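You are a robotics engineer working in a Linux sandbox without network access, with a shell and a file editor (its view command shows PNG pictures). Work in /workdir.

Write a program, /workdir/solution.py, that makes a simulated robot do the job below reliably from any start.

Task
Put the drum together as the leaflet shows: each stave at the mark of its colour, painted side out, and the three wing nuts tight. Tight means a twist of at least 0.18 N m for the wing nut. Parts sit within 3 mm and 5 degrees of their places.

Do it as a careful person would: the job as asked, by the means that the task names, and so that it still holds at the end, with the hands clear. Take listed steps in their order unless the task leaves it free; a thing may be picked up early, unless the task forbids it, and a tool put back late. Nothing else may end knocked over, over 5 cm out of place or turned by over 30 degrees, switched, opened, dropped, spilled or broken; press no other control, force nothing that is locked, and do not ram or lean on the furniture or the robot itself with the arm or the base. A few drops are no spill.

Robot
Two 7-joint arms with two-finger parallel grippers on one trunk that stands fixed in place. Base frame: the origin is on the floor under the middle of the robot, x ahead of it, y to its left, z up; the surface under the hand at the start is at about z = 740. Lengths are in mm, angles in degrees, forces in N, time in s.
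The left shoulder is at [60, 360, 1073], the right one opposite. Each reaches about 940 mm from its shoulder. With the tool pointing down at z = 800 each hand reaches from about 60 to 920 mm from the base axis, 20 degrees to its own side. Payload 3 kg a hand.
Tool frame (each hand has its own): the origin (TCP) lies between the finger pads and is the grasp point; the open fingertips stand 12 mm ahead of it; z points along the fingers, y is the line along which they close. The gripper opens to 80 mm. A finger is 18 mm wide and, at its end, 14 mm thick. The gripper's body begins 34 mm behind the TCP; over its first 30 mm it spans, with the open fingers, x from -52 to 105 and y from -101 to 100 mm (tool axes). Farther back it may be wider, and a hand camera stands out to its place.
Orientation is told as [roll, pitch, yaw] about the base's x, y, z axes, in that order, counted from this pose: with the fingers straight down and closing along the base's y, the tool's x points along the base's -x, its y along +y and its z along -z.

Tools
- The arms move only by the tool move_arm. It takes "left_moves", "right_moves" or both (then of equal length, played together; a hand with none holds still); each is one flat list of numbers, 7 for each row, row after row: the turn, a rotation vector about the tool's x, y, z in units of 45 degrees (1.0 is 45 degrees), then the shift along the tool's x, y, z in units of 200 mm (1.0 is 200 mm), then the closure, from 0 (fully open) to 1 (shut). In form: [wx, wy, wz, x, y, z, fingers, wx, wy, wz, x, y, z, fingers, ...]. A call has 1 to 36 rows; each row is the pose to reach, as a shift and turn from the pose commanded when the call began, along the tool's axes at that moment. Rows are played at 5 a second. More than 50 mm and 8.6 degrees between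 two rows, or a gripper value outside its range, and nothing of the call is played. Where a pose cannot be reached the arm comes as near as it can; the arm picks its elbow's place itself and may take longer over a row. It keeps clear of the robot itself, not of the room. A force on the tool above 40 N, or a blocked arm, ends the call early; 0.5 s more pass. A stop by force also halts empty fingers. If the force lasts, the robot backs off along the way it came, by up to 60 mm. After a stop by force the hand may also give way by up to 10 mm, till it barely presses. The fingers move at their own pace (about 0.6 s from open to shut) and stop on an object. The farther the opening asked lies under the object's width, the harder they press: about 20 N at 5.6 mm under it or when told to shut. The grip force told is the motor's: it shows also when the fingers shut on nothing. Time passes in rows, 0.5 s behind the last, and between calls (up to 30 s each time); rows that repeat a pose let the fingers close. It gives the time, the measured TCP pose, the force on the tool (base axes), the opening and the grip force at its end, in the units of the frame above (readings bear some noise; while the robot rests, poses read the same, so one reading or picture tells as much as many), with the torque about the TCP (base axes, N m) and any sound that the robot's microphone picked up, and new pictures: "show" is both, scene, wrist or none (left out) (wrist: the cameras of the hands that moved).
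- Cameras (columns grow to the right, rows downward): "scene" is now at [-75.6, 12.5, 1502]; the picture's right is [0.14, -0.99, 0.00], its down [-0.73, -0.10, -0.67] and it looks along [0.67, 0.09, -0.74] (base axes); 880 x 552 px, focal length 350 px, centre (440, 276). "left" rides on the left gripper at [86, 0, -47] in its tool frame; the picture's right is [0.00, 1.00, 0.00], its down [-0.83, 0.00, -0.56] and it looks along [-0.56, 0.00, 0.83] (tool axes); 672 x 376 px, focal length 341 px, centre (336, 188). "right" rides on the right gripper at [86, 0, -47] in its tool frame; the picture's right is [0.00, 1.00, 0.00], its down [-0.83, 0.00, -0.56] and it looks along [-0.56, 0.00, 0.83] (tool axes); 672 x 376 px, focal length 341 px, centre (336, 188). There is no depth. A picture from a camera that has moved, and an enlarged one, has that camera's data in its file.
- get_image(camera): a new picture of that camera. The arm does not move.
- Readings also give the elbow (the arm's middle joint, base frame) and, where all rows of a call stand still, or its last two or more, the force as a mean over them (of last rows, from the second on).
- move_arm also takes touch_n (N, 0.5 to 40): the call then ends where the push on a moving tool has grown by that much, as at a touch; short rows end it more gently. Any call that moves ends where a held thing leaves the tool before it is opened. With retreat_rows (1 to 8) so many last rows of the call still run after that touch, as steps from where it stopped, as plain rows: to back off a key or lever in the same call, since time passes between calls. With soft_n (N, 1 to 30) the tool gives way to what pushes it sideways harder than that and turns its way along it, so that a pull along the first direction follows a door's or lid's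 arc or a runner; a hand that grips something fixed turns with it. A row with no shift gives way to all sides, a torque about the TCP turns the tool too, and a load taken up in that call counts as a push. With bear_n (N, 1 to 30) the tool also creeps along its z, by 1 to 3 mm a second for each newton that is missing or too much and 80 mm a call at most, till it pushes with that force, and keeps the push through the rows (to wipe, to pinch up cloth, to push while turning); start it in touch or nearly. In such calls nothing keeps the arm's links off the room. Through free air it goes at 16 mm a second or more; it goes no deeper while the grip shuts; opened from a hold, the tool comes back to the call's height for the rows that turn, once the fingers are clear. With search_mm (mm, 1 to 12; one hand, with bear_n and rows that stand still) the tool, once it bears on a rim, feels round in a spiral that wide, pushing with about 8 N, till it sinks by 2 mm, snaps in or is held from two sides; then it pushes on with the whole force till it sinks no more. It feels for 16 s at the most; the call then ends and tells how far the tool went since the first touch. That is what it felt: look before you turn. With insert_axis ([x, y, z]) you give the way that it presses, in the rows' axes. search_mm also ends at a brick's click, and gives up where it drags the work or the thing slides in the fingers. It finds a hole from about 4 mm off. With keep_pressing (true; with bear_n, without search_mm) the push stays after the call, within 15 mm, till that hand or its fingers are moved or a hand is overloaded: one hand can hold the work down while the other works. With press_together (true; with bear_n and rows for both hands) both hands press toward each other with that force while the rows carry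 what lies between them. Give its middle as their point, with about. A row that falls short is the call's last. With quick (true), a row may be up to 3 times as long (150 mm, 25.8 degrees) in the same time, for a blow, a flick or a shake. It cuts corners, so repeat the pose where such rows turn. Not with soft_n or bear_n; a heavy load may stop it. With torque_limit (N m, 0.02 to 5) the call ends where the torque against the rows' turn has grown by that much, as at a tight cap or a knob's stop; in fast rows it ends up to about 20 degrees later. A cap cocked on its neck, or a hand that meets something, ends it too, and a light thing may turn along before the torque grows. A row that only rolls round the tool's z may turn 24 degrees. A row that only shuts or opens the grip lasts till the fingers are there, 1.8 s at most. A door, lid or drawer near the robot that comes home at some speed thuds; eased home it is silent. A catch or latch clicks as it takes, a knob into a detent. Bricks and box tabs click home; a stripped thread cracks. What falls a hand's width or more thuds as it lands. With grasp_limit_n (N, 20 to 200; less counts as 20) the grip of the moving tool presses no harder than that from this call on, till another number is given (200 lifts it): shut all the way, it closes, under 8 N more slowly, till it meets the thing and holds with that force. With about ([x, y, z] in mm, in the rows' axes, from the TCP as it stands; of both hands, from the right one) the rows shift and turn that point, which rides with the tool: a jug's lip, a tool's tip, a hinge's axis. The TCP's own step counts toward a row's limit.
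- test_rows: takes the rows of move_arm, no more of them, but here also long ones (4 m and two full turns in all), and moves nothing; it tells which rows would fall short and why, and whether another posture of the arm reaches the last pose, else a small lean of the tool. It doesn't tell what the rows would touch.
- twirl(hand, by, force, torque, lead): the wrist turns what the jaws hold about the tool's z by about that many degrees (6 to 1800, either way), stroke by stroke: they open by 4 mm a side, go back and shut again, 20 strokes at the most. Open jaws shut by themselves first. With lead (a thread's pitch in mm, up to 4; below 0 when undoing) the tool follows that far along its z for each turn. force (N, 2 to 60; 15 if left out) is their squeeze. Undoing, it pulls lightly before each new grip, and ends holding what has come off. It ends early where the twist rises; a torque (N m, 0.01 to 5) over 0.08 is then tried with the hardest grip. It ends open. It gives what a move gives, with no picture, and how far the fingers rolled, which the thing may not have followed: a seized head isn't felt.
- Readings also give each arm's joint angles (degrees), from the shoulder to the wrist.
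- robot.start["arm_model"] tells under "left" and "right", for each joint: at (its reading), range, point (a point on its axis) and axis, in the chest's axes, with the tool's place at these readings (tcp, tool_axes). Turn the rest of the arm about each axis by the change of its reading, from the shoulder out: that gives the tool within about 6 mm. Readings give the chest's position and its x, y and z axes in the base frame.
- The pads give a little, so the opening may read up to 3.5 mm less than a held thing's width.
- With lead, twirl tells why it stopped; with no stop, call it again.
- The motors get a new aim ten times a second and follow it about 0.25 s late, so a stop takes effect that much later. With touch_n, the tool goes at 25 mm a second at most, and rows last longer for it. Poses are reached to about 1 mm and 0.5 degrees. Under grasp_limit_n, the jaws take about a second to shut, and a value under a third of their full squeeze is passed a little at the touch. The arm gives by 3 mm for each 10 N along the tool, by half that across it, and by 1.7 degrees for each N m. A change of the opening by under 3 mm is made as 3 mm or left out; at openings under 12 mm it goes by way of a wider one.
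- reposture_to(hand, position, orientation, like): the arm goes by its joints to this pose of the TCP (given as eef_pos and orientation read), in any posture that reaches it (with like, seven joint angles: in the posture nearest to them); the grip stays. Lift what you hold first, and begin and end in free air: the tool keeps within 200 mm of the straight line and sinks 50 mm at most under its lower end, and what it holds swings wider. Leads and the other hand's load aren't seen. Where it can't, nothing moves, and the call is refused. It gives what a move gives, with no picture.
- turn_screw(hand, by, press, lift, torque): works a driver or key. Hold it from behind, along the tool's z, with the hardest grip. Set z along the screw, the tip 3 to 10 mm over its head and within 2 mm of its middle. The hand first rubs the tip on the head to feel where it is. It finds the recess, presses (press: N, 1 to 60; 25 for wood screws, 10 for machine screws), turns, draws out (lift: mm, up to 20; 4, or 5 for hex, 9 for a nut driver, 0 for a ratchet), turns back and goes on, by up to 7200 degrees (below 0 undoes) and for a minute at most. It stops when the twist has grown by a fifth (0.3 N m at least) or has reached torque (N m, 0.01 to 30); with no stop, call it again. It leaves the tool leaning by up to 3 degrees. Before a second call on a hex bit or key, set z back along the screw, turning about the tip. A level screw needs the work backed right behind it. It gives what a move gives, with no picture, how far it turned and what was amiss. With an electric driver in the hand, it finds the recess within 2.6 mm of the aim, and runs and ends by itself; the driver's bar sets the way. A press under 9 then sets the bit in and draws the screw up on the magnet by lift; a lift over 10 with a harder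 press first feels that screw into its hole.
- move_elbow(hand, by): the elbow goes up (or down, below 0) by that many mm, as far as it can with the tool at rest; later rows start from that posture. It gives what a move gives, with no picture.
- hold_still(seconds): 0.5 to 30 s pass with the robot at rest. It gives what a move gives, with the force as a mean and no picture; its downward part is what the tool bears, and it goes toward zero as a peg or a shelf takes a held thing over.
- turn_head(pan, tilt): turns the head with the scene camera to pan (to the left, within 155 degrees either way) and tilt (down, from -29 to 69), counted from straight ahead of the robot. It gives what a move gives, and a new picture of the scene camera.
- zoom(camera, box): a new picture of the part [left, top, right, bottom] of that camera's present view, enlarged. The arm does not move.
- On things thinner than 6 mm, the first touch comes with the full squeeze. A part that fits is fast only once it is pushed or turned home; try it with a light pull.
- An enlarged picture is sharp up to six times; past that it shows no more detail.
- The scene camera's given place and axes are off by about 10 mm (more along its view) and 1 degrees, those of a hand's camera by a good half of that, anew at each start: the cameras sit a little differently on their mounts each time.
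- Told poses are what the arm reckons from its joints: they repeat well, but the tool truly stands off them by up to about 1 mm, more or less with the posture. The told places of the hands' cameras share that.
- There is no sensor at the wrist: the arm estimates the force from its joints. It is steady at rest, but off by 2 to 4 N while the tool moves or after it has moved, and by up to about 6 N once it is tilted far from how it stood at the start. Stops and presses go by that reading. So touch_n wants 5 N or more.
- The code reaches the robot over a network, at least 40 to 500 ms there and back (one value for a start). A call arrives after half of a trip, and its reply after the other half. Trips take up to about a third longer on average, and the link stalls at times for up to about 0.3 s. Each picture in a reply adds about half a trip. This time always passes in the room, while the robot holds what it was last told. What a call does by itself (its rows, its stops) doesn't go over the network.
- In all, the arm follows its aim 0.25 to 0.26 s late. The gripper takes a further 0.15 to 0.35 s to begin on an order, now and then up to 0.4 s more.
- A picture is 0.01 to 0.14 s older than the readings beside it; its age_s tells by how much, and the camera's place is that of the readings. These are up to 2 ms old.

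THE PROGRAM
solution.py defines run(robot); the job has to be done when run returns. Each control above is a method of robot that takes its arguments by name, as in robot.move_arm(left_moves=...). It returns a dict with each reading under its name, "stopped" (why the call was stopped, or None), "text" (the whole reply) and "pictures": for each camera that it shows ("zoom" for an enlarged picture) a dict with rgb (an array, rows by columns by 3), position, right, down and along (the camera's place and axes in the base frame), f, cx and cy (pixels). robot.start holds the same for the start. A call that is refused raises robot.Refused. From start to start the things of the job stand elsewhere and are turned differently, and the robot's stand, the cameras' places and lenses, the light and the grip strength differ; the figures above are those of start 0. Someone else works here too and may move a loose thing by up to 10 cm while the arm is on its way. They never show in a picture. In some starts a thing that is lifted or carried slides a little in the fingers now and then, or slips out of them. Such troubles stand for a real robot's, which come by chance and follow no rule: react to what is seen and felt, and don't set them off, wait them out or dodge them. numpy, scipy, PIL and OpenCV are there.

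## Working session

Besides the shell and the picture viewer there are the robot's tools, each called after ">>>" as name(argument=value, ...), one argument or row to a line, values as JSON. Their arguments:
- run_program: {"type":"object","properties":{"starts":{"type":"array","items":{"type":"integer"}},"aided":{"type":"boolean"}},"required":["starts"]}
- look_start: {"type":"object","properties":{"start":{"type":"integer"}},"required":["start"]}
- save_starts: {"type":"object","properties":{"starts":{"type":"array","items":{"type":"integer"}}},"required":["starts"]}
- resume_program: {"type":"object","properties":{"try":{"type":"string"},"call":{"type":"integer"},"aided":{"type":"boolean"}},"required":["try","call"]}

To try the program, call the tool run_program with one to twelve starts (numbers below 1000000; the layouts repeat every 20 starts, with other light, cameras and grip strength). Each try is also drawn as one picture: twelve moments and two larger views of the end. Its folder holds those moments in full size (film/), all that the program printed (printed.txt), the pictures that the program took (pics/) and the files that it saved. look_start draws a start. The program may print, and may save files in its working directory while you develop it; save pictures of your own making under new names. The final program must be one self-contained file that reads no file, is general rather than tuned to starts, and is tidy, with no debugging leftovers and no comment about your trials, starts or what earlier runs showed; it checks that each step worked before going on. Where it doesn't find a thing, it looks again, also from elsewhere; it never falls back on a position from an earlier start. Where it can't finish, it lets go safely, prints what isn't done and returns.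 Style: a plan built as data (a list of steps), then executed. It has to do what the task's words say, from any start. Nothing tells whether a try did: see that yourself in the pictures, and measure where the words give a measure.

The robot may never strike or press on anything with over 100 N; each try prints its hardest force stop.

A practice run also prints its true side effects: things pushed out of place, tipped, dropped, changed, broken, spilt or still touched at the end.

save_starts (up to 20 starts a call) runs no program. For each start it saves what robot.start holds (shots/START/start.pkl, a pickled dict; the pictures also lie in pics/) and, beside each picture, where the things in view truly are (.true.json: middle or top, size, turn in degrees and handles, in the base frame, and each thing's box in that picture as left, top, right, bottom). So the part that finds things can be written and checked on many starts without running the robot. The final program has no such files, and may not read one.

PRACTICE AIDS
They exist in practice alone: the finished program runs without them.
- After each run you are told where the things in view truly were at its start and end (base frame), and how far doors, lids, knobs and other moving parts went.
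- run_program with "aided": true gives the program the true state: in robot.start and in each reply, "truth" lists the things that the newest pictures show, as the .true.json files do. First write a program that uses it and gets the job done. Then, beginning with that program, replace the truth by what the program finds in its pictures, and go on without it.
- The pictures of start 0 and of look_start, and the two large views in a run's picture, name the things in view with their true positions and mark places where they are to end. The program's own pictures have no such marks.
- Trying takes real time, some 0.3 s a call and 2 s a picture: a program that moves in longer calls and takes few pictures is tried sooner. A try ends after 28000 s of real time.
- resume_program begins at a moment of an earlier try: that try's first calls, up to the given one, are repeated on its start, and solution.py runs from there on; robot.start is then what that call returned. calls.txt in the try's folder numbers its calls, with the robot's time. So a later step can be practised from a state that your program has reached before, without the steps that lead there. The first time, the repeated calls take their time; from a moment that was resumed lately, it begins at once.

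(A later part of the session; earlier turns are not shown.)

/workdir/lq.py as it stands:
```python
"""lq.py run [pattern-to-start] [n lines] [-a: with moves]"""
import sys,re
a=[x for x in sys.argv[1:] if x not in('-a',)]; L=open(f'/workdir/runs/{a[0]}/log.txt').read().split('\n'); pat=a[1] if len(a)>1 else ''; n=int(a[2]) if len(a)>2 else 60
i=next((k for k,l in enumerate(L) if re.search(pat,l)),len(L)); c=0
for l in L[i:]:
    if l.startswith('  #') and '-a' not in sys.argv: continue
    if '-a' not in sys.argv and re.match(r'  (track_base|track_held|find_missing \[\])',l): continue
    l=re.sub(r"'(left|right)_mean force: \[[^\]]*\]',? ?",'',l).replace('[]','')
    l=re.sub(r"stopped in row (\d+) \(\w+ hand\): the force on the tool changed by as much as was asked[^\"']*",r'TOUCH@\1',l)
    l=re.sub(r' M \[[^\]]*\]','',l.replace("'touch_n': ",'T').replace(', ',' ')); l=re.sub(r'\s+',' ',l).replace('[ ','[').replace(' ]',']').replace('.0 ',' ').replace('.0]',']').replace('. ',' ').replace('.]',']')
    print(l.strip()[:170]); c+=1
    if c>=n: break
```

>>> run_program(
  starts=[21,22,23,24,25,26,28,35],
)

```text
start 21: the program ran to its end; ended at 327 s after 151 calls; force stops 0; side effects: none; picture: runs/039_start21/film.png
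truly, at the start (base frame, mm): drum base middle [598.0, 55.0, 840.0], turned -90.0 degrees; red stave middle [635.0, 384.0, 814.0], turned -92.0 degrees; white stave middle [678.0, 305.0, 814.0], turned -92.0 degrees; blue stave middle [721.0, 225.0, 814.0], turned -92.0 degrees; red stave middle [675.0, 227.0, 814.0], turned -92.0 degrees; white stave middle [727.0, 381.0, 814.0], turned -92.0 degrees; blue stave middle [632.0, 306.0, 814.0], turned -92.0 degrees; red stave middle [724.0, 303.0, 814.0], turned -92.0 degrees; white stave middle [629.0, 228.0, 814.0], turned -92.0 degrees; blue stave middle [681.0, 383.0, 814.0], turned -92.0 degrees; bearing ring middle [477.0, -169.0, 750.0], turned 93.0 degrees; drum head middle [675.0, -150.0, 751.0], turned -90.0 degrees; tension hoop middle [483.0, 324.0, 748.0], turned -90.0 degrees; buffer middle [482.0, -291.0, 746.0], turned -161.0 degrees; buffer middle [401.0, -306.0, 746.0], turned -173.0 degrees; buffer middle [523.0, -333.0, 746.0], turned 19.0 degrees
truly, at the end (base frame, mm): drum base middle [598.0, 55.0, 840.0], turned -90.0 degrees; red stave middle [616.0, 111.0, 820.0], turned 150.0 degrees; white stave middle [678.0, 305.0, 814.0], turned -92.0 degrees; blue stave middle [730.0, 225.0, 814.0], turned -92.0 degrees; red stave middle [695.0, 226.0, 817.0], turned -92.0 degrees; white stave middle [727.0, 381.0, 814.0], turned -92.0 degrees; blue stave middle [632.0, 306.0, 814.0], turned -92.0 degrees; red stave middle [520.0, 55.0, 820.0], turned -91.0 degrees; white stave middle [629.0, 228.0, 814.0], turned -92.0 degrees; blue stave middle [681.0, 383.0, 814.0], turned -92.0 degrees; bearing ring middle [477.0, -169.0, 750.0], turned 93.0 degrees; drum head middle [675.0, -150.0, 751.0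], turned -90.0 degrees; tension hoop middle [483.0, 324.0, 748.0], turned -90.0 degrees; buffer middle [482.0, -291.0, 746.0], turned -161.0 degrees; buffer middle [401.0, -306.0, 746.0], turned -173.0 degrees; buffer middle [523.0, -333.0, 746.0], turned 19.0 degrees
the red stave slipped from the fingers
the red stave cannot be taken where it is
the red stave cannot be taken where it is
the red stave cannot be taken where it is
the red stave cannot be taken where it is
the red stave cannot be taken where it is
not done: ['red stave', 'white stave', 'white stave', 'white stave', 'blue stave', 'blue stave', 'blue stave', 'ring', 'head', 'hoop', 'buffer', 'buffer', 'buffer', 'nut', 'nut', 'nut', 'nuts']

start 22: the program ran to its end; ended at 1474 s after 723 calls; force stops 0; side effects: none; picture: runs/039_start22/film.png
truly, at the start (base frame, mm): drum base middle [644.0, 5.0, 840.0], turned -90.0 degrees; red stave middle [662.0, 339.0, 814.0], turned -88.0 degrees; white stave middle [710.0, 263.0, 814.0], turned -88.0 degrees; blue stave middle [759.0, 187.0, 814.0], turned -88.0 degrees; red stave middle [713.0, 185.0, 814.0], turned -88.0 degrees; white stave middle [754.0, 342.0, 814.0], turned -88.0 degrees; blue stave middle [664.0, 261.0, 814.0], turned -88.0 degrees; red stave middle [756.0, 265.0, 814.0], turned -88.0 degrees; white stave middle [667.0, 183.0, 814.0], turned -88.0 degrees; blue stave middle [708.0, 341.0, 814.0], turned -88.0 degrees; bearing ring middle [509.0, -199.0, 750.0], turned -92.0 degrees; drum head middle [725.0, -200.0, 751.0], turned -90.0 degrees; tension hoop middle [551.0, 268.0, 748.0], turned -65.0 degrees; buffer middle [689.0, -380.0, 746.0], turned -172.0 degrees; buffer middle [619.0, -331.0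, 746.0], turned -56.0 degrees; buffer middle [459.0, 31.0, 746.0], turned 85.0 degrees
truly, at the end (base frame, mm): drum base middle [647.0, 10.0, 840.0], turned -92.0 degrees; white stave middle [582.0, -29.0, 820.0], turned -53.0 degrees; blue stave middle [585.0, 55.0, 820.0], turned -133.0 degrees; blue stave middle [619.0, -52.0, 820.0], turned -14.0 degrees; red stave middle [568.0, 14.0, 820.0], turned -92.0 degrees; white stave middle [624.0, 75.0, 820.0], turned -173.0 degrees; bearing ring middle [634.0, 11.0, 890.0], turned -139.0 degrees; drum head middle [635.0, 11.0, 905.0], turned -92.0 degrees; tension hoop middle [646.0, 10.0, 911.0], turned -92.0 degrees; buffer middle [732.0, 6.0, 925.0], turned 155.0 degrees; buffer middle [587.0, 98.0, 925.0], turned 48.0 degrees; buffer middle [580.0, -73.0, 925.0], turned -26.0 degrees; wing nut middle [732.0, 7.0, 943.0], turned -168.0 degrees; wing nut middle [587.0, 98.0, 943.0], turned -10.0 degrees; wing nut middle [464.0, -110.0, 747.0], turned 138.0 degrees; red lunch pot middle [496.0, 620.0, 767.0], turned -90.0 degrees
the nut cannot be taken where it is
the nut cannot be taken where it is
the nut cannot be taken where it is
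the nut cannot be taken where it is
the nut cannot be taken where it is
the nut cannot be taken where it is
not done: ['nut', 'nuts']

start 23: the program ran to its end; ended at 1557 s after 900 calls; force stops 0; side effects: none; picture: runs/039_start23/film.png
truly, at the start (base frame, mm): drum base middle [644.0, 5.0, 840.0], turned -90.0 degrees; red stave middle [672.0, 350.0, 814.0], turned -100.0 degrees; white stave middle [703.0, 265.0, 814.0], turned -100.0 degrees; blue stave middle [735.0, 180.0, 814.0], turned -100.0 degrees; red stave middle [690.0, 188.0, 814.0], turned -100.0 degrees; white stave middle [762.0, 334.0, 814.0], turned -100.0 degrees; blue stave middle [658.0, 273.0, 814.0], turned -100.0 degrees; red stave middle [749.0, 257.0, 814.0], turned -100.0 degrees; white stave middle [645.0, 196.0, 814.0], turned -100.0 degrees; blue stave middle [717.0, 342.0, 814.0], turned -100.0 degrees; bearing ring middle [536.0, -220.0, 750.0], turned -179.0 degrees; drum head middle [725.0, -200.0, 751.0], turned -90.0 degrees; tension hoop middle [544.0, 267.0, 748.0], turned -60.0 degrees; buffer middle [461.0, -354.0, 746.0], turned -69.0 degrees; buffer middle [419.0, -261.0, 746.0], turned -5.0 degrees; buffer middle [853.0, -296.0, 746.0], turned 162.0 degrees
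truly, at the end (base frame, mm): drum base middle [766.0, 68.0, 840.0], turned 152.0 degrees; white stave middle [760.0, 143.0, 820.0], turned -168.0 degrees; red stave middle [707.0, 79.0, 820.0], turned -89.0 degrees; white stave middle [724.0, 37.0, 820.0], turned -49.0 degrees; blue stave middle [722.0, 120.0, 820.0], turned -129.0 degrees; blue stave middle [762.0, 17.0, 820.0], turned -8.0 degrees; bearing ring middle [772.0, 79.0, 889.0], turned 109.0 degrees; drum head middle [772.0, 77.0, 905.0], turned -176.0 degrees; tension hoop middle [766.0, 68.0, 911.0], turned 152.0 degrees; buffer middle [726.0, -7.0, 925.0], turned 131.0 degrees; buffer middle [872.0, 82.0, 925.0], turned -92.0 degrees; buffer middle [721.0, 164.0, 925.0], turned 83.0 degrees; wing nut middle [871.0, 83.0, 943.0], turned -14.0 degrees; wing nut middle [725.0, -7.0, 943.0], turned -152.0 degrees; wing nut middle [720.0, 165.0, 943.0], turned 1.0 degrees; red lunch pot middle [496.0, 620.0, 767.0], turned -90.0 degrees
something is in the way of the fingers at a nut
the base is not where it was
the base is not where it was
the base is not where it was
the base is not where it was
the base is not where it was
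not done: ['nuts']

start 24: the program ran to its end; ended at 1767 s after 1077 calls; force stops 0; side effects: none; picture: runs/039_start24/film.png
truly, at the start (base frame, mm): drum base middle [576.0, 108.0, 840.0], turned 4.0 degrees; red stave middle [658.0, 425.0, 814.0], turned -86.0 degrees; white stave middle [709.0, 350.0, 814.0], turned -86.0 degrees; blue stave middle [761.0, 276.0, 814.0], turned -86.0 degrees; red stave middle [715.0, 272.0, 814.0], turned -86.0 degrees; white stave middle [750.0, 431.0, 814.0], turned -86.0 degrees; blue stave middle [664.0, 347.0, 814.0], turned -86.0 degrees; red stave middle [755.0, 353.0, 814.0], turned -86.0 degrees; white stave middle [669.0, 269.0, 814.0], turned -86.0 degrees; blue stave middle [704.0, 428.0, 814.0], turned -86.0 degrees; bearing ring middle [513.0, -131.0, 750.0], turned -82.0 degrees; drum head middle [709.0, -111.0, 751.0], turned -93.0 degrees; tension hoop middle [508.0, 364.0, 748.0], turned 5.0 degrees; buffer middle [483.0, -259.0, 746.0], turned -51.0 degrees; buffer middle [527.0, -274.0, 746.0], turned -11.0 degrees; buffer middle [597.0, -264.0, 746.0], turned 176.0 degrees
truly, at the end (base frame, mm): drum base middle [547.0, 110.0, 840.0], turned -34.0 degrees; red stave middle [511.0, 157.0, 820.0], turned -154.0 degrees; white stave middle [546.0, 35.0, 820.0], turned 7.0 degrees; blue stave middle [555.0, 162.0, 820.0], turned 165.0 degrees; blue stave middle [477.0, 81.0, 820.0], turned -74.0 degrees; red stave middle [503.0, 45.0, 820.0], turned -34.0 degrees; white stave middle [480.0, 125.0, 820.0], turned -114.0 degrees; bearing ring middle [539.0, 99.0, 890.0], turned -119.0 degrees; drum head middle [540.0, 99.0, 905.0], turned -141.0 degrees; tension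 hoop middle [546.0, 111.0, 911.0], turned -34.0 degrees; buffer middle [583.0, 10.0, 925.0], turned 109.0 degrees; buffer middle [440.0, 107.0, 925.0], turned 43.0 degrees; buffer middle [595.0, 181.0, 925.0], turned -161.0 degrees; wing nut middle [595.0, 181.0, 943.0], turned -141.0 degrees; wing nut middle [583.0, 10.0, 943.0], turned 35.0 degrees; wing nut middle [441.0, 106.0, 943.0], turned -109.0 degrees
the fingers missed a nut's barrel
something is in the way of the fingers at a nut
not done: []

start 25: the program ran to its end; ended at 1686 s after 823 calls; force stops 0; side effects: none; picture: runs/039_start25/film.png
truly, at the start (base frame, mm): drum base middle [644.0, 5.0, 840.0], turned -90.0 degrees; red stave middle [714.0, 356.0, 814.0], turned -87.0 degrees; white stave middle [764.0, 280.0, 814.0], turned -87.0 degrees; blue stave middle [815.0, 205.0, 814.0], turned -87.0 degrees; red stave middle [769.0, 203.0, 814.0], turned -87.0 degrees; white stave middle [806.0, 361.0, 814.0], turned -87.0 degrees; blue stave middle [718.0, 278.0, 814.0], turned -87.0 degrees; red stave middle [810.0, 283.0, 814.0], turned -87.0 degrees; white stave middle [723.0, 200.0, 814.0], turned -87.0 degrees; blue stave middle [760.0, 358.0, 814.0], turned -87.0 degrees; bearing ring middle [525.0, -210.0, 750.0], turned -90.0 degrees; drum head middle [712.0, -200.0, 751.0], turned 1.0 degrees; tension hoop middle [544.0, 266.0, 748.0], turned -60.0 degrees; buffer middle [506.0, -331.0, 746.0], turned 77.0 degrees; buffer middle [583.0, -322.0, 746.0], turned -165.0 degrees; buffer middle [571.0, -361.0, 746.0], turned -162.0 degrees
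truly, at the end (base frame, mm): drum base middle [644.0, 9.0, 840.0], turned -90.0 degrees; white stave middle [581.0, -32.0, 820.0], turned -50.0 degrees; blue stave middle [619.0, -55.0, 820.0], turned -10.0 degrees; red stave middle [566.0, 9.0, 820.0], turned -90.0 degrees; blue stave middle [581.0, 50.0, 820.0], turned -131.0 degrees; white stave middle [619.0, 72.0, 820.0], turned -170.0 degrees; bearing ring middle [631.0, 10.0, 890.0], turned -134.0 degrees; drum head middle [633.0, 9.0, 906.0], turned 1.0 degrees; tension hoop middle [644.0, 10.0, 912.0], turned -90.0 degrees; buffer middle [730.0, 9.0, 924.0], turned 69.0 degrees; buffer middle [581.0, 96.0, 926.0], turned -134.0 degrees; buffer middle [581.0, -77.0, 927.0], turned -110.0 degrees; wing nut middle [730.0, 9.0, 942.0], turned -1.0 degrees; wing nut middle [581.0, 95.0, 944.0], turned -173.0 degrees; wing nut middle [913.0, -276.0, 748.0], turned -163.0 degrees; red lunch pot middle [496.0, 620.0, 767.0], turned -90.0 degrees
the nut is not to be found
the nut is not to be found
the nut is not to be found
the nut is not to be found
the nut is not to be found
the nut is not to be found
not done: ['nut', 'nuts']

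start 26: the program ran to its end; ended at 364 s after 162 calls; force stops 0; side effects: none; picture: runs/039_start26/film.png
truly, at the start (base frame, mm): drum base middle [594.0, 155.0, 840.0], turned -90.0 degrees; red stave middle [630.0, 485.0, 814.0], turned -99.0 degrees; white stave middle [662.0, 400.0, 814.0], turned -99.0 degrees; blue stave middle [695.0, 316.0, 814.0], turned -99.0 degrees; red stave middle [650.0, 323.0, 814.0], turned -99.0 degrees; white stave middle [720.0, 470.0, 814.0], turned -99.0 degrees; blue stave middle [617.0, 408.0, 814.0], turned -99.0 degrees; red stave middle [708.0, 393.0, 814.0], turned -99.0 degrees; white stave middle [604.0, 331.0, 814.0], turned -99.0 degrees; blue stave middle [675.0, 477.0, 814.0], turned -99.0 degrees; bearing ring middle [481.0, -42.0, 750.0], turned -90.0 degrees; drum head middle [675.0, -50.0, 751.0], turned -90.0 degrees; tension hoop middle [494.0, 417.0, 748.0], turned -60.0 degrees; buffer middle [368.0, -99.0, 746.0], turned -19.0 degrees; buffer middle [529.0, -174.0, 746.0], turned -11.0 degrees; buffer middle [485.0, -177.0, 746.0], turned 71.0 degrees
truly, at the end (base frame, mm): drum base middle [594.0, 155.0, 840.0], turned -90.0 degrees; red stave middle [612.0, 211.0, 820.0], turned 150.0 degrees; white stave middle [662.0, 400.0, 814.0], turned -99.0 degrees; blue stave middle [695.0, 316.0, 814.0], turned -99.0 degrees; red stave middle [516.0, 155.0, 820.0], turned -90.0 degrees; white stave middle [720.0, 470.0, 814.0], turned -99.0 degrees; blue stave middle [617.0, 408.0, 814.0], turned -99.0 degrees; red stave middle [424.0, 62.0, 745.0], turned -32.0 degrees; white stave middle [604.0, 331.0, 814.0], turned -99.0 degrees; blue stave middle [675.0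, 477.0, 814.0], turned -99.0 degrees; bearing ring middle [481.0, -42.0, 750.0], turned -90.0 degrees; drum head middle [675.0, -50.0, 751.0], turned -90.0 degrees; tension hoop middle [494.0, 417.0, 748.0], turned -60.0 degrees; buffer middle [368.0, -99.0, 746.0], turned -19.0 degrees; buffer middle [529.0, -174.0, 746.0], turned -11.0 degrees; buffer middle [485.0, -177.0, 746.0], turned 71.0 degrees
the red stave slipped from the fingers
the red stave cannot be taken where it is
the red stave cannot be taken where it is
the red stave cannot be taken where it is
the red stave cannot be taken where it is
the red stave cannot be taken where it is
the red stave cannot be taken where it is
not done: ['red stave', 'white stave', 'white stave', 'white stave', 'blue stave', 'blue stave', 'blue stave', 'ring', 'head', 'hoop', 'buffer', 'buffer', 'buffer', 'nut', 'nut', 'nut', 'nuts']

start 28: the program ran to its end; ended at 2058 s after 1057 calls; force stops 0; side effects: none; picture: runs/039_start28/film.png
truly, at the start (base frame, mm): drum base middle [644.0, 5.0, 840.0], turned -90.0 degrees; red stave middle [693.0, 340.0, 814.0], turned -97.0 degrees; white stave middle [729.0, 257.0, 814.0], turned -97.0 degrees; blue stave middle [764.0, 174.0, 814.0], turned -97.0 degrees; red stave middle [718.0, 180.0, 814.0], turned -97.0 degrees; white stave middle [784.0, 328.0, 814.0], turned -97.0 degrees; blue stave middle [683.0, 263.0, 814.0], turned -97.0 degrees; red stave middle [774.0, 251.0, 814.0], turned -97.0 degrees; white stave middle [673.0, 186.0, 814.0], turned -97.0 degrees; blue stave middle [739.0, 334.0, 814.0], turned -97.0 degrees; bearing ring middle [535.0, -199.0, 750.0], turned -85.0 degrees; drum head middle [725.0, -200.0, 751.0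], turned -90.0 degrees; tension hoop middle [544.0, 267.0, 748.0], turned -60.0 degrees; buffer middle [537.0, -321.0, 746.0], turned -121.0 degrees; buffer middle [483.0, -360.0, 746.0], turned -167.0 degrees; buffer middle [696.0, -384.0, 746.0], turned 42.0 degrees
truly, at the end (base frame, mm): drum base middle [641.0, 39.0, 840.0], turned -101.0 degrees; white stave middle [571.0, 11.0, 820.0], turned -61.0 degrees; blue stave middle [604.0, -18.0, 820.0], turned -21.0 degrees; blue stave middle [587.0, 92.0, 820.0], turned -140.0 degrees; red stave middle [564.0, 54.0, 820.0], turned -101.0 degrees; bearing ring middle [629.0, 42.0, 889.0], turned -68.0 degrees; drum head middle [629.0, 43.0, 905.0], turned -89.0 degrees; tension hoop middle [641.0, 39.0, 911.0], turned -101.0 degrees; buffer middle [596.0, 134.0, 925.0], turned -34.0 degrees; buffer middle [563.0, -34.0, 925.0], turned 84.0 degrees; wing nut middle [461.0, -121.0, 752.0], turned 34.0 degrees; wing nut middle [725.0, 23.0, 943.0], turned 151.0 degrees; wing nut middle [595.0, 135.0, 943.0], turned -159.0 degrees; red lunch pot middle [496.0, 620.0, 767.0], turned -90.0 degrees; carrier lid middle [570.0, 468.0, 754.0], turned -90.0 degrees; lunch carrier middle [648.0, 620.0, 835.0], turned -90.0 degrees
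the nut does not sit right
the nut does not come away
the nut does not come away
the nut does not go in
the buffer cannot be taken where it is
the buffer is not where it was
not done: ['buffer', 'nut', 'nut', 'nuts']

start 35: the program ran to its end; ended at 643 s after 396 calls; force stops 0; side effects: none; picture: runs/039_start35/film.png
truly, at the start (base frame, mm): drum base middle [644.0, 105.0, 840.0], turned -90.0 degrees; red stave middle [664.0, 448.0, 814.0], turned -84.0 degrees; white stave middle [718.0, 376.0, 814.0], turned -84.0 degrees; blue stave middle [773.0, 304.0, 814.0], turned -84.0 degrees; red stave middle [727.0, 298.0, 814.0], turned -84.0 degrees; white stave middle [755.0, 459.0, 814.0], turned -84.0 degrees; blue stave middle [672.0, 371.0, 814.0], turned -84.0 degrees; red stave middle [764.0, 381.0, 814.0], turned -84.0 degrees; white stave middle [681.0, 293.0, 814.0], turned -84.0 degrees; blue stave middle [709.0, 453.0, 814.0], turned -84.0 degrees; bearing ring middle [534.0, -104.0, 750.0], turned -89.0 degrees; drum head middle [722.0, -104.0, 751.0], turned -86.0 degrees; tension hoop middle [540.0, 362.0, 748.0], turned -59.0 degrees; buffer middle [532.0, -219.0, 746.0], turned 132.0 degrees; buffer middle [516.0, 66.0, 746.0], turned -76.0 degrees; buffer middle [422.0, -204.0, 746.0], turned 179.0 degrees
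truly, at the end (base frame, mm): drum base middle [644.0, 105.0, 840.0], turned -90.0 degrees; white stave middle [581.0, 64.0, 820.0], turned -51.0 degrees; blue stave middle [581.0, 146.0, 820.0], turned -130.0 degrees; blue stave middle [619.0, 42.0, 820.0], turned -10.0 degrees; red stave middle [566.0, 105.0, 820.0], turned -91.0 degrees; bearing ring middle [631.0, 104.0, 889.0], turned -135.0 degrees; drum head middle [632.0, 105.0, 905.0], turned -127.0 degrees; tension hoop middle [644.0, 105.0, 911.0], turned -90.0 degrees; buffer middle [532.0, -219.0, 746.0], turned 132.0 degrees; buffer middle [516.0, 66.0, 746.0], turned -76.0 degrees; buffer middle [729.0, 106.0, 925.0], turned -155.0 degrees; wing nut middle [610.0, -246.0, 748.0], turned 103.0 degrees; wing nut middle [697.0, -240.0, 752.0], turned -77.0 degrees; wing nut middle [885.0, -177.0, 748.0], turned -113.0 degrees; red lunch pot middle [496.0, 720.0, 767.0], turned -90.0 degrees; carrier lid middle [570.0, 568.0, 754.0], turned -90.0 degrees
the buffer cannot be taken where it is
the buffer cannot be taken where it is
the buffer cannot be taken where it is
the buffer cannot be taken where it is
the buffer cannot be taken where it is
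the buffer cannot be taken where it is
not done: ['buffer', 'buffer', 'nut', 'nut', 'nut', 'nuts']
```

```bash
cd /workdir; python lq.py 039_start23 'step 18' 60 | cut -c1-170 | head -40; python lq.py 039_start24 'step 18' 90 | grep -v '^spot [a-m,o-z]' | head -50
```

```text
== step 18 nuts call 652 t 1195.6
spot nut 0.76 at [722.13 1.06 931.54] moved [-0.09 -1.27 0.2] [0.28 -0.24 0.34] (0.1s)
pull_tight left 560 [722.13 1.06 929.79 0 -0 49.86] idle 0.02 (0.1s)
spot nut 0.73 at [581.24 94.79 931.38] moved [0.02 -0.5 -0.32] [0.19 -0.29 0.27] (0.1s)
pull_tight left 215 [581.24 94.79 930.76 -0 -0 176.5] idle 0.02 (0.1s)
spot nut 0.79 at [568.22 -75.31 931.43] moved [-0.09 0.17 0.15] [0.28 -0.09 -0.57] (0.1s)
pull_tight left 435 [568.22 -75.31 930.08 -0 0 7.56] idle 0.02 (0.1s)
spot nut 0.68 at [727.07 -9.19 930.2] moved [0.01 0.05 0.24] [0.04 -0.08 5.76] (0.1s)
pull_tight left 25 [727.07 -9.19 929.89 0 -0 25.36] idle 0.01 (0.0s)
spot nut 0.68 at [615.44 120.65 930.38] moved [0.02 -0.1 -0.13] [-0.24 0.02 13.87] (0.1s)
!! TROUBLE something is in the way of the fingers at a nut
== survey call 827 t 1468.6
track_rack [703.25 264.94 738.85 -0.14 -0.13 79.99] [705.01 264.92 738.87 0.09 0.02 80.08] (0.5s)
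spot nut 0.6 at [726.44 -10.44 929.8] moved [1.74 1.25 -0.05] [1.05 -0.41 24.46] (0.1s)
spot nut 0.64 at [615.3 120.62 930.79] moved [-0.05 0.53 -0.02] [-0.29 0.35 -0.3] (0.2s)
spot nut 0.59 at [557.67 -40.41 930.07] moved [2.15 0.24 -0.01] [-0 -0.11 17.89] (0.1s)
review (0.4s)
survey ++++++++++++++++++- (1.7s)
== step 18 nuts call 838 t 1486.0
spot nut 0.68 at [723.99 -10.48 930.08] moved [0.05 0.42 0.21] [0.23 0.15 -0.52] (0.1s)
pull_tight left 115 [723.99 -10.48 929.57 -0 -0 -72.65] idle 0.01 (0.1s)
!! TROUBLE the base is not where it was
== survey call 875 t 1538.2
!! TROUBLE the base is not where it was
== survey call 882 t 1544.8
!! TROUBLE the base is not where it was
== survey call 888 t 1544.8
!! TROUBLE the base is not where it was
== survey call 894 t 1544.8
!! TROUBLE the base is not where it was
cpu 112.900776063

== step 18 nuts call 600 t 1073.3
spot nut 0.74 at [578.29 189.79 931.51] moved [0.49 -0.26 0.18] [-0.12 0.07 -0.16] (0.1s)
pull_tight right None [578.29 189.79 929.1 -0 0 147.42] idle -0.04 (0.2s)
spot nut 0.69 at [498.39 38.24 931.69] moved [-1.86 -0.12 0.49] [-0.24 -0.24 1] (0.1s)
pull_tight right 150 [498.39 38.24 930.68 -0 -0 -8.94] idle -0.04 (0.1s)
spot nut 0.67 at [670.05 45.42 932.75] moved [1.03 0.84 -0.02] [0.27 0.07 0.16] (0.1s)
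pull_tight right 65 [670.05 45.42 930.92 0 -0 156.05] idle -0.04 (0.0s)
spot nut 0.67 at [578.29 190.01 929.25] moved [-0.53 -0.21 0.1] [-0.43 -0.07 19.19] (0.1s)
pull_tight right 20 [578.29 190.01 929.09 -0 0 147.3] idle -0.05 (0.0s)
spot nut 0.65 at [493.03 41.01 931.07] moved [0.31 0.23 0.37] [0.71 -0.45 18.14] (0.1s)
pull_tight right 335 [493.03 41.01 929.77 0 -0 31.39] idle -0.04 (0.1s)
spot nut 0.66 at [663.14 37 930.98] moved [-0.16 -0.84 -0.17] [-0.11 -0.16 13.72] (0.1s)
pull_tight right 95 [663.14 37 930.89 -0 0 71.51] idle -0.05 (0.0s)
spot nut 0.65 at [581.72 188.35 929.12] moved [-0.37 -0.12 0.04] [-0.31 -0.27 18.31] (0.1s)
pull_tight right 15 [581.72 188.35 929.05 -0 0 147.33] idle -0.04 (0.0s)
spot nut 0.7 at [489.73 44.6 929.82] moved [1.1 0.66 0.13] [0.17 0.17 8.82] (0.1s)
pull_tight right 120 [489.73 44.6 929.35 0 -0 -80.71] idle -0.04 (0.1s)
spot nut 0.65 at [660.85 36.52 930.7] moved [0.29 1.12 -0.15] [-0.09 -0.27 13.25] (0.1s)
pull_tight right 100 [660.85 36.52 930.57 0 0 -15.63] idle -0.04 (0.1s)
spot nut 0.65 at [581.9 189.53 929.13] moved [-0.58 1.13 0.19] [0.03 -0.51 13.95] (0.1s)
pull_tight right 30 [581.9 189.53 928.85 -0 -0 131.01] idle -0.05 (0.0s)
spot nut 0.61 at [454.46 75.4 929.48] moved [-1.61 0.18 0.1] [-0.99 0.37 12.09] (0.1s)
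!! TROUBLE something is in the way of the fingers at a nut
== survey call 938 t 1565.0
track_rack [712.79 350.16 740.02 -0.49 -0.27 93.63] [712.79 350.16 740.02 -0.49 -0.27 93.63] (0.7s)
spot nut 0.46 at [453.56 79.38 929.38] moved [2.79 -0.53 -0.01] [0.33 0.3 -0.14] (0.1s)
spot nut 0.48 at [450.83 79.07 930.63] moved [0.06 -0.84 1.25] [0.14 0.21 0.06] (0.3s)
spot nut 0.62 at [585.09 189.63 928.81] moved [3.31 -0.78 -0.04] [-0.5 0.46 29.31] (0.1s)
spot nut 0.65 at [613.7 20.44 930.47] moved [0.9 -1.01 -0.07] [0.32 0.03 12.81] (0.1s)
review (0.7s)
survey ++++++++++++++++++- (2.9s)
== step 18 nuts call 952 t 1582.4
spot nut 0.63 at [583.27 188.36 929.25] moved [1.52 -1.79 0.31] [-0.57 -0.55 0.18] (0.1s)
pull_tight left 30 [583.27 188.36 928.89 -0 0 124.29] idle 0.08 (0.0s)
spot nut 0.7 at [445.32 87.79 929.72] moved [1 -1.83 0.35] [-0.07 -0.17 0.04] (0.1s)
pull_tight left 60 [445.32 87.79 929.2 0 -0 -150.14] idle 0.06 (0.0s)
spot nut 0.7 at [601.1 16.04 930.5] moved [-0.21 -1.43 -0.02] [-0.76 -0.49 -0.84] (0.1s)
pull_tight left 30 [601.1 16.04 930.43 0 0 -55.59] idle 0.04 (0.0s)
spot nut 0.65 at [585.75 186.22 929.45] moved [-0.73 -0.08 0.38] [-0.4 -0.33 18.74] (0.1s)
pull_tight left 20 [585.75 186.22 929.02 -0 0 118.87] idle 0.06 (0.0s)
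spot nut 0.68 at [441.43 93.91 929.96] moved [-1.33 0.15 0.41] [0.94 -0.2 11.76] (0.1s)
pull_tight left 55 [441.43 93.91 929.4 0 -0 163.95] idle 0.04 (0.0s)
spot nut 0.68 at [593.62 12.34 930.57] moved [0.13 -0.49 0.14] [-0.52 -0.41 12.29] (0.1s)
pull_tight left 15 [593.62 12.34 930.39 0 0 -61] idle 0.02 (0.0s)
spot nut 0.66 at [589.69 183.55 929.32] moved [0.14 0.01 0.39] [-0.31 -0.12 19.26] (0.1s)
pull_tight left 30 [589.69 183.55 928.88 -0 0 115.85] idle 0.06 (0.0s)
spot nut 0.7 at [439.83 102.53 929.76] moved [1.99 0.25 0.31] [-0.52 -0.25 11.62] (0.1s)
pull_tight left 30 [439.83 102.53 929.37 -0 0 143.04] idle 0.06 (0.0s)
cpu 133.988766279
```

View /workdir/runs/039_start23/film.png

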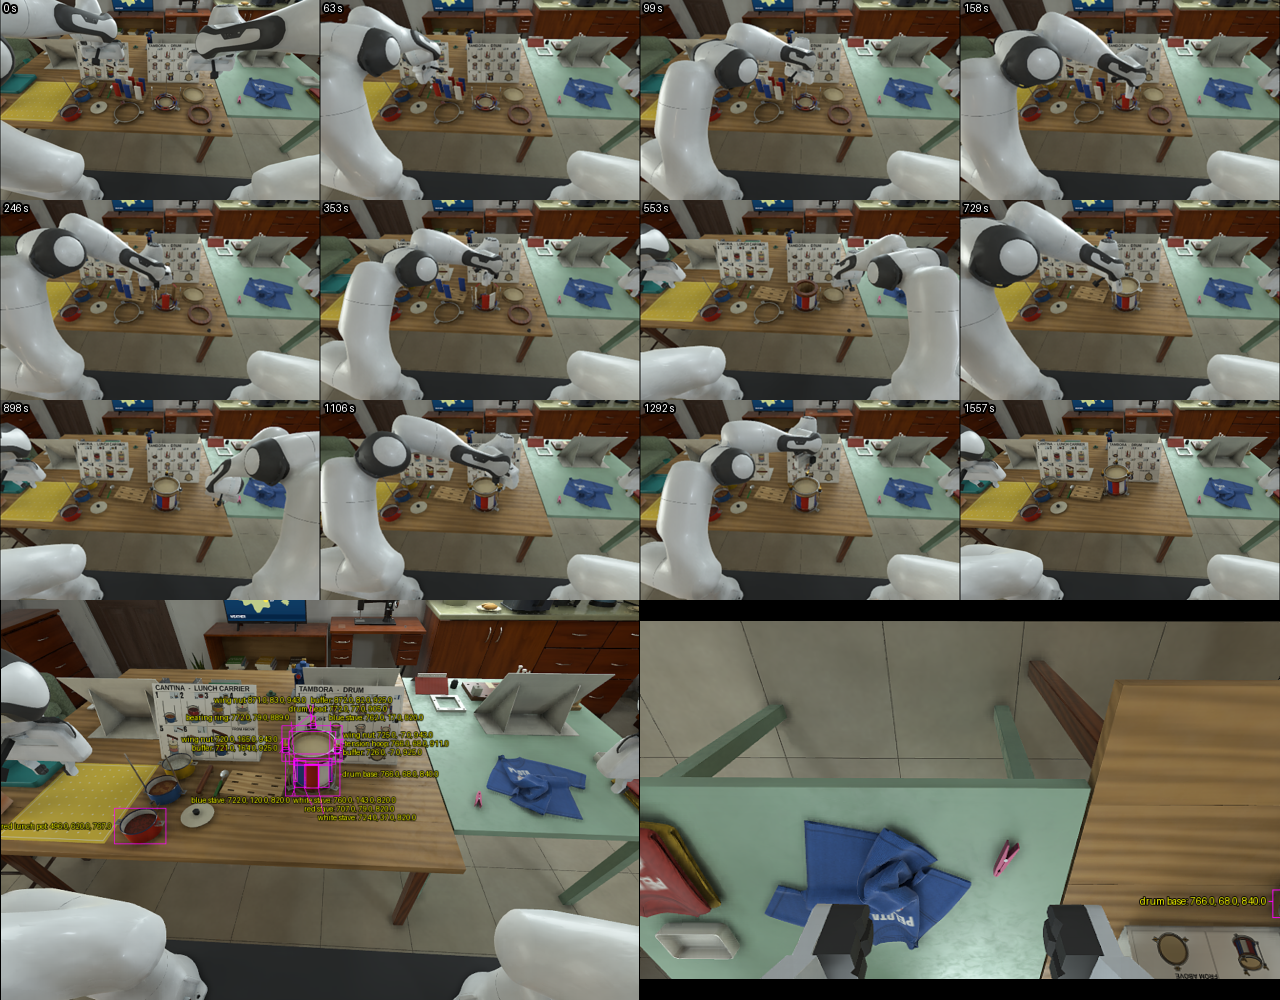

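```bash
cd /workdir && cat tq.py; python tq.py 039_start23 | tail -12 | cut -c1-1200; echo; python tq.py 039_start24 | tail -22 | cut -c1-700
```

```text
import sys,re
for run in sys.argv[1:]:
  M=[]
  for l in open(f'/workdir/runs/{run}/log.txt'):
    if l.startswith('== step 18'): M=[]
    if 'torque_limit' in l: M.append(re.search(r' M \[[^,]*, [^,]*, ([^\]]*)\]',l).group(1)+('!' if 'stopped' in l else ''))
    if 'pull_tight' in l: print(re.sub(r'\s+',' ',l)[11:70],len(M),' '.join(M[-9:])); M=[]
    if 'EXP' in l or 'TROUBLE' in l: print(l.strip())
 left 560 [722.13 1.06 929.79 0. -0. 49.86] idle 0.02 (0.1s 40 -0.01 0.01 0.08 -0.03 0.17 0.18 0.29 0.36 0.44
 left 215 [581.24 94.79 930.76 -0. -0. 176.5 ] idle 0.02 (0 24 0.23 0.21 0.06 0.25 0.17 0.18 0.42 0.29 0.58
 left 435 [568.22 -75.31 930.08 -0. 0. 7.56] idle 0.02 (0.1 35 0.16 0.11 0.06 0.15 0.15 0.27 0.23 0.53 0.6
 left 25 [727.07 -9.19 929.89 0. -0. 25.36] idle 0.01 (0.0s 5 0.29 0.22 0.64 0.33 0.42
!! TROUBLE something is in the way of the fingers at a nut
 left 115 [723.99 -10.48 929.57 -0. -0. -72.65] idle 0.01 ( 23 0.26 0.27 0.33 0.19 0.07 0.23 0.1 0.06! 0.0!
!! TROUBLE the base is not where it was
!! TROUBLE the base is not where it was
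!! TROUBLE the base is not where it was
!! TROUBLE the base is not where it was
!! TROUBLE the base is not where it was

!! TROUBLE the fingers missed a nut's barrel
 right None [578.29 189.79 929.1 -0. 0. 147.42] idle -0.04  63 0.18 -0.02 0.16 0.13 0.16 0.26 0.1 0.43 0.35
 right 150 [498.39 38.24 930.68 -0. -0. -8.94] idle -0.04 ( 17 0.15 -0.11 -0.01 -0.02 -0.02 -0.07 0.41 0.15 0.35
 right 65 [670.05 45.42 930.92 0. -0. 156.05] idle -0.04 (0 16 0.23 0.09 0.23 0.19 0.11 0.31 0.23 -0.04 0.35
 right 20 [578.29 190.01 929.09 -0. 0. 147.3 ] idle -0.05 ( 4 0.17 0.11 0.53 0.59
 right 335 [493.03 41.01 929.77 0. -0. 31.39] idle -0.04 (0 31 0.1 0.19 0.12 0.19 0.07 0.21 0.32 0.06 0.3
 right 95 [663.14 37. 930.89 -0. 0. 71.51] idle -0.05 (0.0s 15 0.21 0.31 0.13 0.14 0.03 0.12 0.14 0.33 0.45
 right 15 [581.72 188.35 929.05 -0. 0. 147.33] idle -0.04 ( 3 0.15 0.3 0.56
 right 120 [489.73 44.6 929.35 0. -0. -80.71] idle -0.04 (0 20 0.17 0.15 0.15 0.21 0.01 0.01 0.28 0.37 0.31
 right 100 [660.85 36.52 930.57 0. 0. -15.63] idle -0.04 (0 16 -0.07 0.26 0.32 0.21 -0.02 0.17 0.28 0.31 0.3
 right 30 [581.9 189.53 928.85 -0. -0. 131.01] idle -0.05 ( 6 0.13 0.18 0.4 0.27 0.02 0.52
!! TROUBLE something is in the way of the fingers at a nut
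 left 30 [583.27 188.36 928.89 -0. 0. 124.29] idle 0.08 (0. 4 -0.04 0.13 0.19! 0.45!
 left 60 [ 445.32 87.79 929.2 0. -0. -150.14] idle 0.06 (0. 8 0.37 0.37 0.29 0.14 0.19 0.21 0.46 0.4
 left 30 [601.1 16.04 930.43 0. 0. -55.59] idle 0.04 (0.0s) 6 0.11 0.34 0.26 0.34 0.38 0.4
 left 20 [585.75 186.22 929.02 -0. 0. 118.87] idle 0.06 (0. 4 0.23 0.23 0.57 0.6
 left 55 [441.43 93.91 929.4 0. -0. 163.95] idle 0.04 (0.0s 11 0.26 0.34 0.33 0.29 0.32 0.5 0.26 0.32 0.39
 left 15 [593.62 12.34 930.39 0. 0. -61. ] idle 0.02 (0.0s) 3 0.12 0.37 0.43
 left 30 [589.69 183.55 928.88 -0. 0. 115.85] idle 0.06 (0. 4 0.19 0.14 0.15! 0.61
 left 30 [439.83 102.53 929.37 -0. 0. 143.04] idle 0.06 (0. 4 0.12 0.14 0.67 0.86
```

```bash
cd /workdir && grep -n '' runs/039_start23/log.txt | sed -n '/survey call 827/,/survey call 882/p' | sed -E 's/\s+/ /g; s/left_mean force[^]]*\]//' | cut -c1-230 | tail -52
```

```text
871: track_rack [703.25 264.94 738.85 -0.14 -0.13 79.99] [705.01 264.92 738.87 0.09 0.02 80.08] (0.5s)
872: # 835 l 19 t 1480.9 [641.9, 110.1, 991.8] [0.0, -0.1, -95.5] F [-1.5, -0.4, 1.0] M [-0.1, 0.02, 0.03] w 80.0 0.0 
873: # 837 l 20 t 1486.0 [559.1, -26.5, 989.4] [-0.3, -0.1, 34.4] F [-0.9, -1.1, 0.2] M [0.02, 0.21, 0.01] w 80.0 0.0 
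874: spot nut 0.6 at [726.44 -10.44 929.8 ] moved [ 1.74 1.25 -0.05] [ 1.05 -0.41 24.46] (0.1s)
875: spot nut 0.64 at [615.3 120.62 930.79] moved [-0.05 0.53 -0.02] [-0.29 0.35 -0.3 ] (0.2s)
876: spot nut 0.59 at [557.67 -40.41 930.07] moved [ 2.15 0.24 -0.01] [-0. -0.11 17.89] (0.1s)
877: review [] (0.4s)
878: find_missing [] (0.0s)
879: find_missing [] (0.0s)
880: survey ++++++++++++++++++- [] (1.7s)
881:== step 18 nuts call 838 t 1486.0
882: # 839 l 21 t 1492.2 [703.1, -12.5, 988.4] [-0.3, -0.3, -118.6] F [-1.1, -0.8, 0.0] M [-0.01, 0.08, -0.02] w 53.8 0.1 
883: # 840 l 5 t 1493.9 [724.9, -11.3, 986.1] [-0.2, 0.0, -141.7] F [-0.1, -1.6, 0.2] M [0.14, 0.32, 0.06] w 53.8 0.0 
884: track_base [631.31 23.53 740.09 -0.01 0.01 -20.06] sup [0.74, 0.67] scene off [-0.75 0.44 -0.16 0.03 -0.01 0.08] (0.2s)
885: spot nut 0.68 at [723.99 -10.48 930.08] moved [0.05 0.42 0.21] [ 0.23 0.15 -0.52] (0.1s)
886: # 843 l 11 {'touch_n': 7.0} t 1497.7 [724.3, -10.8, 945.6] [-0.3, 0.0, -141.6] F [-0.7, -0.7, 1.3] M [-0.04, 0.13, -0.02] w 53.8 0.0 
887: # 844 l 2 t 1498.8 [724.3, -10.9, 945.8] [-0.2, 0.0, -141.6] F [-0.8, -0.8, 1.0] M [-0.05, 0.13, -0.03] w 53.8 0.1 ['', 'right_mean force: [0.21, 2.86, -2.43]']
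888: # 845 l 4 t 1500.2 [724.1, -10.1, 945.6] [0.1, 0.1, -73.8] F [0.7, 0.0, 0.0] M [0.01, 0.22, -0.03] w 53.8 0.0 
889: # 846 l 2 t 1501.3 [723.9, -11.3, 945.5] [0.0, 0.0, -74.8] F [-0.2, 0.0, 0.4] M [-0.13, 0.15, -0.14] w 53.8 0.1 
890: # 847 l 2 t 1503.2 [724.7, -11.2, 945.6] [0.1, -0.1, -74.7] F [2.7, -1.0, 0.0] M [-0.11, 0.25, -0.11] w 14.8 39.9 ['', 'right_mean force: [0.6, 2.28, -2.72]']
891: # 848 l 2 {'torque_limit': 0.55} t 1504.3 [724.6, -10.7, 945.6] [0.1, -0.1, -78.8] F [2.1, -0.2, 0.5] M [-0.22, 0.05, 0.28] w 15.2 40.6 
892: # 849 l 2 {'torque_limit': 0.55} t 1505.4 [724.7, -10.6, 945.6] [0.2, -0.1, -83.8] F [0.8, 1.4, 1.0] M [0.01, 0.21, 0.25] w 15.6 40.5 
893: # 850 l 2 {'torque_limit': 0.55} t 1506.5 [722.9, -12.9, 945.5] [0.0, -0.2, -88.5] F [-0.7, -5.0, 1.0] M [0.12, 0.15, 0.49] w 16.0 39.9 
894: # 851 l 2 {'torque_limit': 0.55} t 1507.6 [722.4, -12.5, 945.6] [-0.3, -0.3, -94.2] F [-4.6, -2.7, 0.8] M [0.12, 0.01, 0.31] w 16.0 40.2 
895: # 852 l 2 {'torque_limit': 0.55} t 1508.7 [722.1, -11.8, 945.6] [-0.3, -0.3, -99.4] F [-5.4, 0.8, 0.7] M [-0.16, 0.05, 0.14] w 16.0 39.8 
896: # 853 l 2 {'torque_limit': 0.55} t 1509.9 [721.8, -11.6, 945.6] [-0.2, -0.2, -103.9] F [-4.2, -1.0, 0.4] M [-0.01, 0.09, 0.31] w 16.0 39.5 
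897: # 854 l 2 {'torque_limit': 0.55} t 1511.0 [722.2, -11.3, 945.6] [-0.1, -0.1, -109.1] F [-4.9, 0.9, 0.4] M [0.12, 0.21, 0.44] w 16.0 40.0 
898: # 855 l 2 {'torque_limit': 0.55} t 1512.1 [722.7, -10.9, 945.6] [-0.3, -0.2, -114.2] F [-5.3, 0.2, 0.3] M [0.32, 0.05, 0.28] w 16.0 39.9 
899: # 856 l 2 {'torque_limit': 0.55} t 1513.2 [722.6, -10.6, 945.7] [-0.3, -0.1, -118.8] F [-6.3, 0.0, 0.5] M [0.0, 0.06, 0.3] w 16.0 39.8 
900: # 857 l 2 {'torque_limit': 0.55} t 1514.3 [722.4, -10.4, 945.7] [-0.3, -0.2, -123.8] F [-5.7, 1.7, 1.6] M [0.09, 0.07, 0.32] w 16.0 40.0 
901: # 858 l 2 {'torque_limit': 0.55} t 1515.4 [722.7, -10.2, 945.7] [-0.3, -0.1, -129.1] F [-4.0, 3.2, 1.2] M [0.07, 0.08, 0.32] w 16.0 40.3 
902: # 859 l 2 {'torque_limit': 0.55} t 1516.5 [722.8, -10.2, 945.7] [-0.2, 0.1, -133.9] F [-4.9, 3.1, 1.6] M [0.07, 0.25, 0.14] w 16.0 39.0 
903: # 860 l 2 {'torque_limit': 0.55} t 1517.6 [723.2, -10.0, 945.7] [-0.3, -0.3, -138.6] F [-3.3, 1.0, 0.0] M [0.29, 0.14, 0.64] w 16.0 40.0 
904: # 861 l 2 {'torque_limit': 0.55} t 1518.6 [723.1, -9.4, 945.7] [-0.3, -0.1, -144.2] F [-3.4, 2.7, 1.4] M [0.03, 0.03, 0.17] w 16.0 39.6 
905: # 862 l 2 {'torque_limit': 0.55} t 1519.7 [723.0, -9.1, 945.7] [-0.1, -0.1, -149.0] F [-4.0, 3.9, 0.9] M [0.21, 0.06, 0.26] w 16.0 40.5 
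906: # 863 l 2 {'torque_limit': 0.55} t 1520.8 [723.6, -9.0, 945.7] [-0.2, -0.1, -154.2] F [-2.0, 3.6, 1.7] M [0.05, 0.14, 0.27] w 16.0 40.1 
907: # 864 l 2 {'torque_limit': 0.55} t 1521.9 [723.7, -8.6, 945.6] [-0.2, -0.2, -158.8] F [-2.3, 3.7, 0.9] M [-0.03, 0.14, 0.33] w 16.0 39.8 
908: # 865 l 2 {'torque_limit': 0.55} t 1523.1 [723.7, -8.2, 945.5] [-0.1, 0.0, -164.3] F [-3.1, 4.9, 1.2] M [0.28, 0.21, 0.19] w 16.0 40.2 
909: # 866 l 2 {'torque_limit': 0.55} t 1524.3 [724.0, -8.1, 945.6] [-0.1, -0.1, -169.0] F [-1.6, 4.7, 0.4] M [0.1, 0.19, 0.07] w 15.6 39.9 
910: # 867 l 2 {'torque_limit': 0.55} t 1525.4 [724.3, -7.9, 945.5] [-0.1, -0.1, -174.0] F [-0.7, 5.1, 0.3] M [-0.11, 0.13, 0.23] w 15.6 40.7 
911: # 868 l 2 {'torque_limit': 0.55} t 1526.5 [724.5, -7.9, 945.5] [-0.1, -0.2, -178.9] F [-0.7, 4.7, -0.1] M [0.29, -0.08, 0.1] w 15.6 40.7 
912: # 869 l 2 {'torque_limit': 0.55} t 1527.9 [724.5, -7.3, 945.5] [0.0, -0.2, 176.7] F [-3.5, 0.8, 0.1] M [0.11, 0.09, 0.06] w 15.6 39.9 ['stopped in row 2 (left hand): the torque grew by the amount asked; the commanded pose is 
913: # 870 l 2 {'torque_limit': 0.55} t 1529.2 [724.5, -7.1, 945.5] [-0.1, -0.3, 174.7] F [-2.8, 0.3, -1.4] M [0.11, -0.17, 0.0] w 15.6 39.5 ['stopped in row 2 (left hand): the torque grew by the amount asked; the commanded pose i
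914: # 871 l 2 t 1530.9 [724.5, -7.1, 945.5] [-0.1, -0.3, 174.8] F [-2.3, -0.7, -1.1] M [-0.01, -0.07, -0.09] w 53.8 0.0 ['', 'right_mean force: [0.49, 2.06, -3.63]']
915: pull_tight left 115 [723.99 -10.48 929.57 -0. -0. -72.65] idle 0.01 (0.1s)
916: # 872 l 17 t 1535.0 [724.0, -10.7, 987.1] [0.0, -0.2, -72.9] F [-0.5, 0.5, 0.7] M [-0.06, 0.26, 0.01] w 53.8 0.1 
917: # 873 l 12 t 1538.2 [613.8, 120.7, 988.7] [0.1, -0.1, -6.2] F [-0.5, -1.4, -1.9] M [0.05, 0.11, -0.08] w 53.8 0.0 ['', 'right_mean force: [-0.65, 1.86, -2.87]']
918:!! TROUBLE the base is not where it was
919:== survey call 875 t 1538.2
920: # 876 l 19 t 1544.8 [380.5, 599.5, 1102.4] [0.2, 0.4, 0.0] F [-1.1, -0.4, -0.3] M [0.05, 0.07, 0.01] w 53.8 0.1 ['', 'right_mean force: [-0.89, 1.25, -0.92]']
921:!! TROUBLE the base is not where it was
922:== survey call 882 t 1544.8
```

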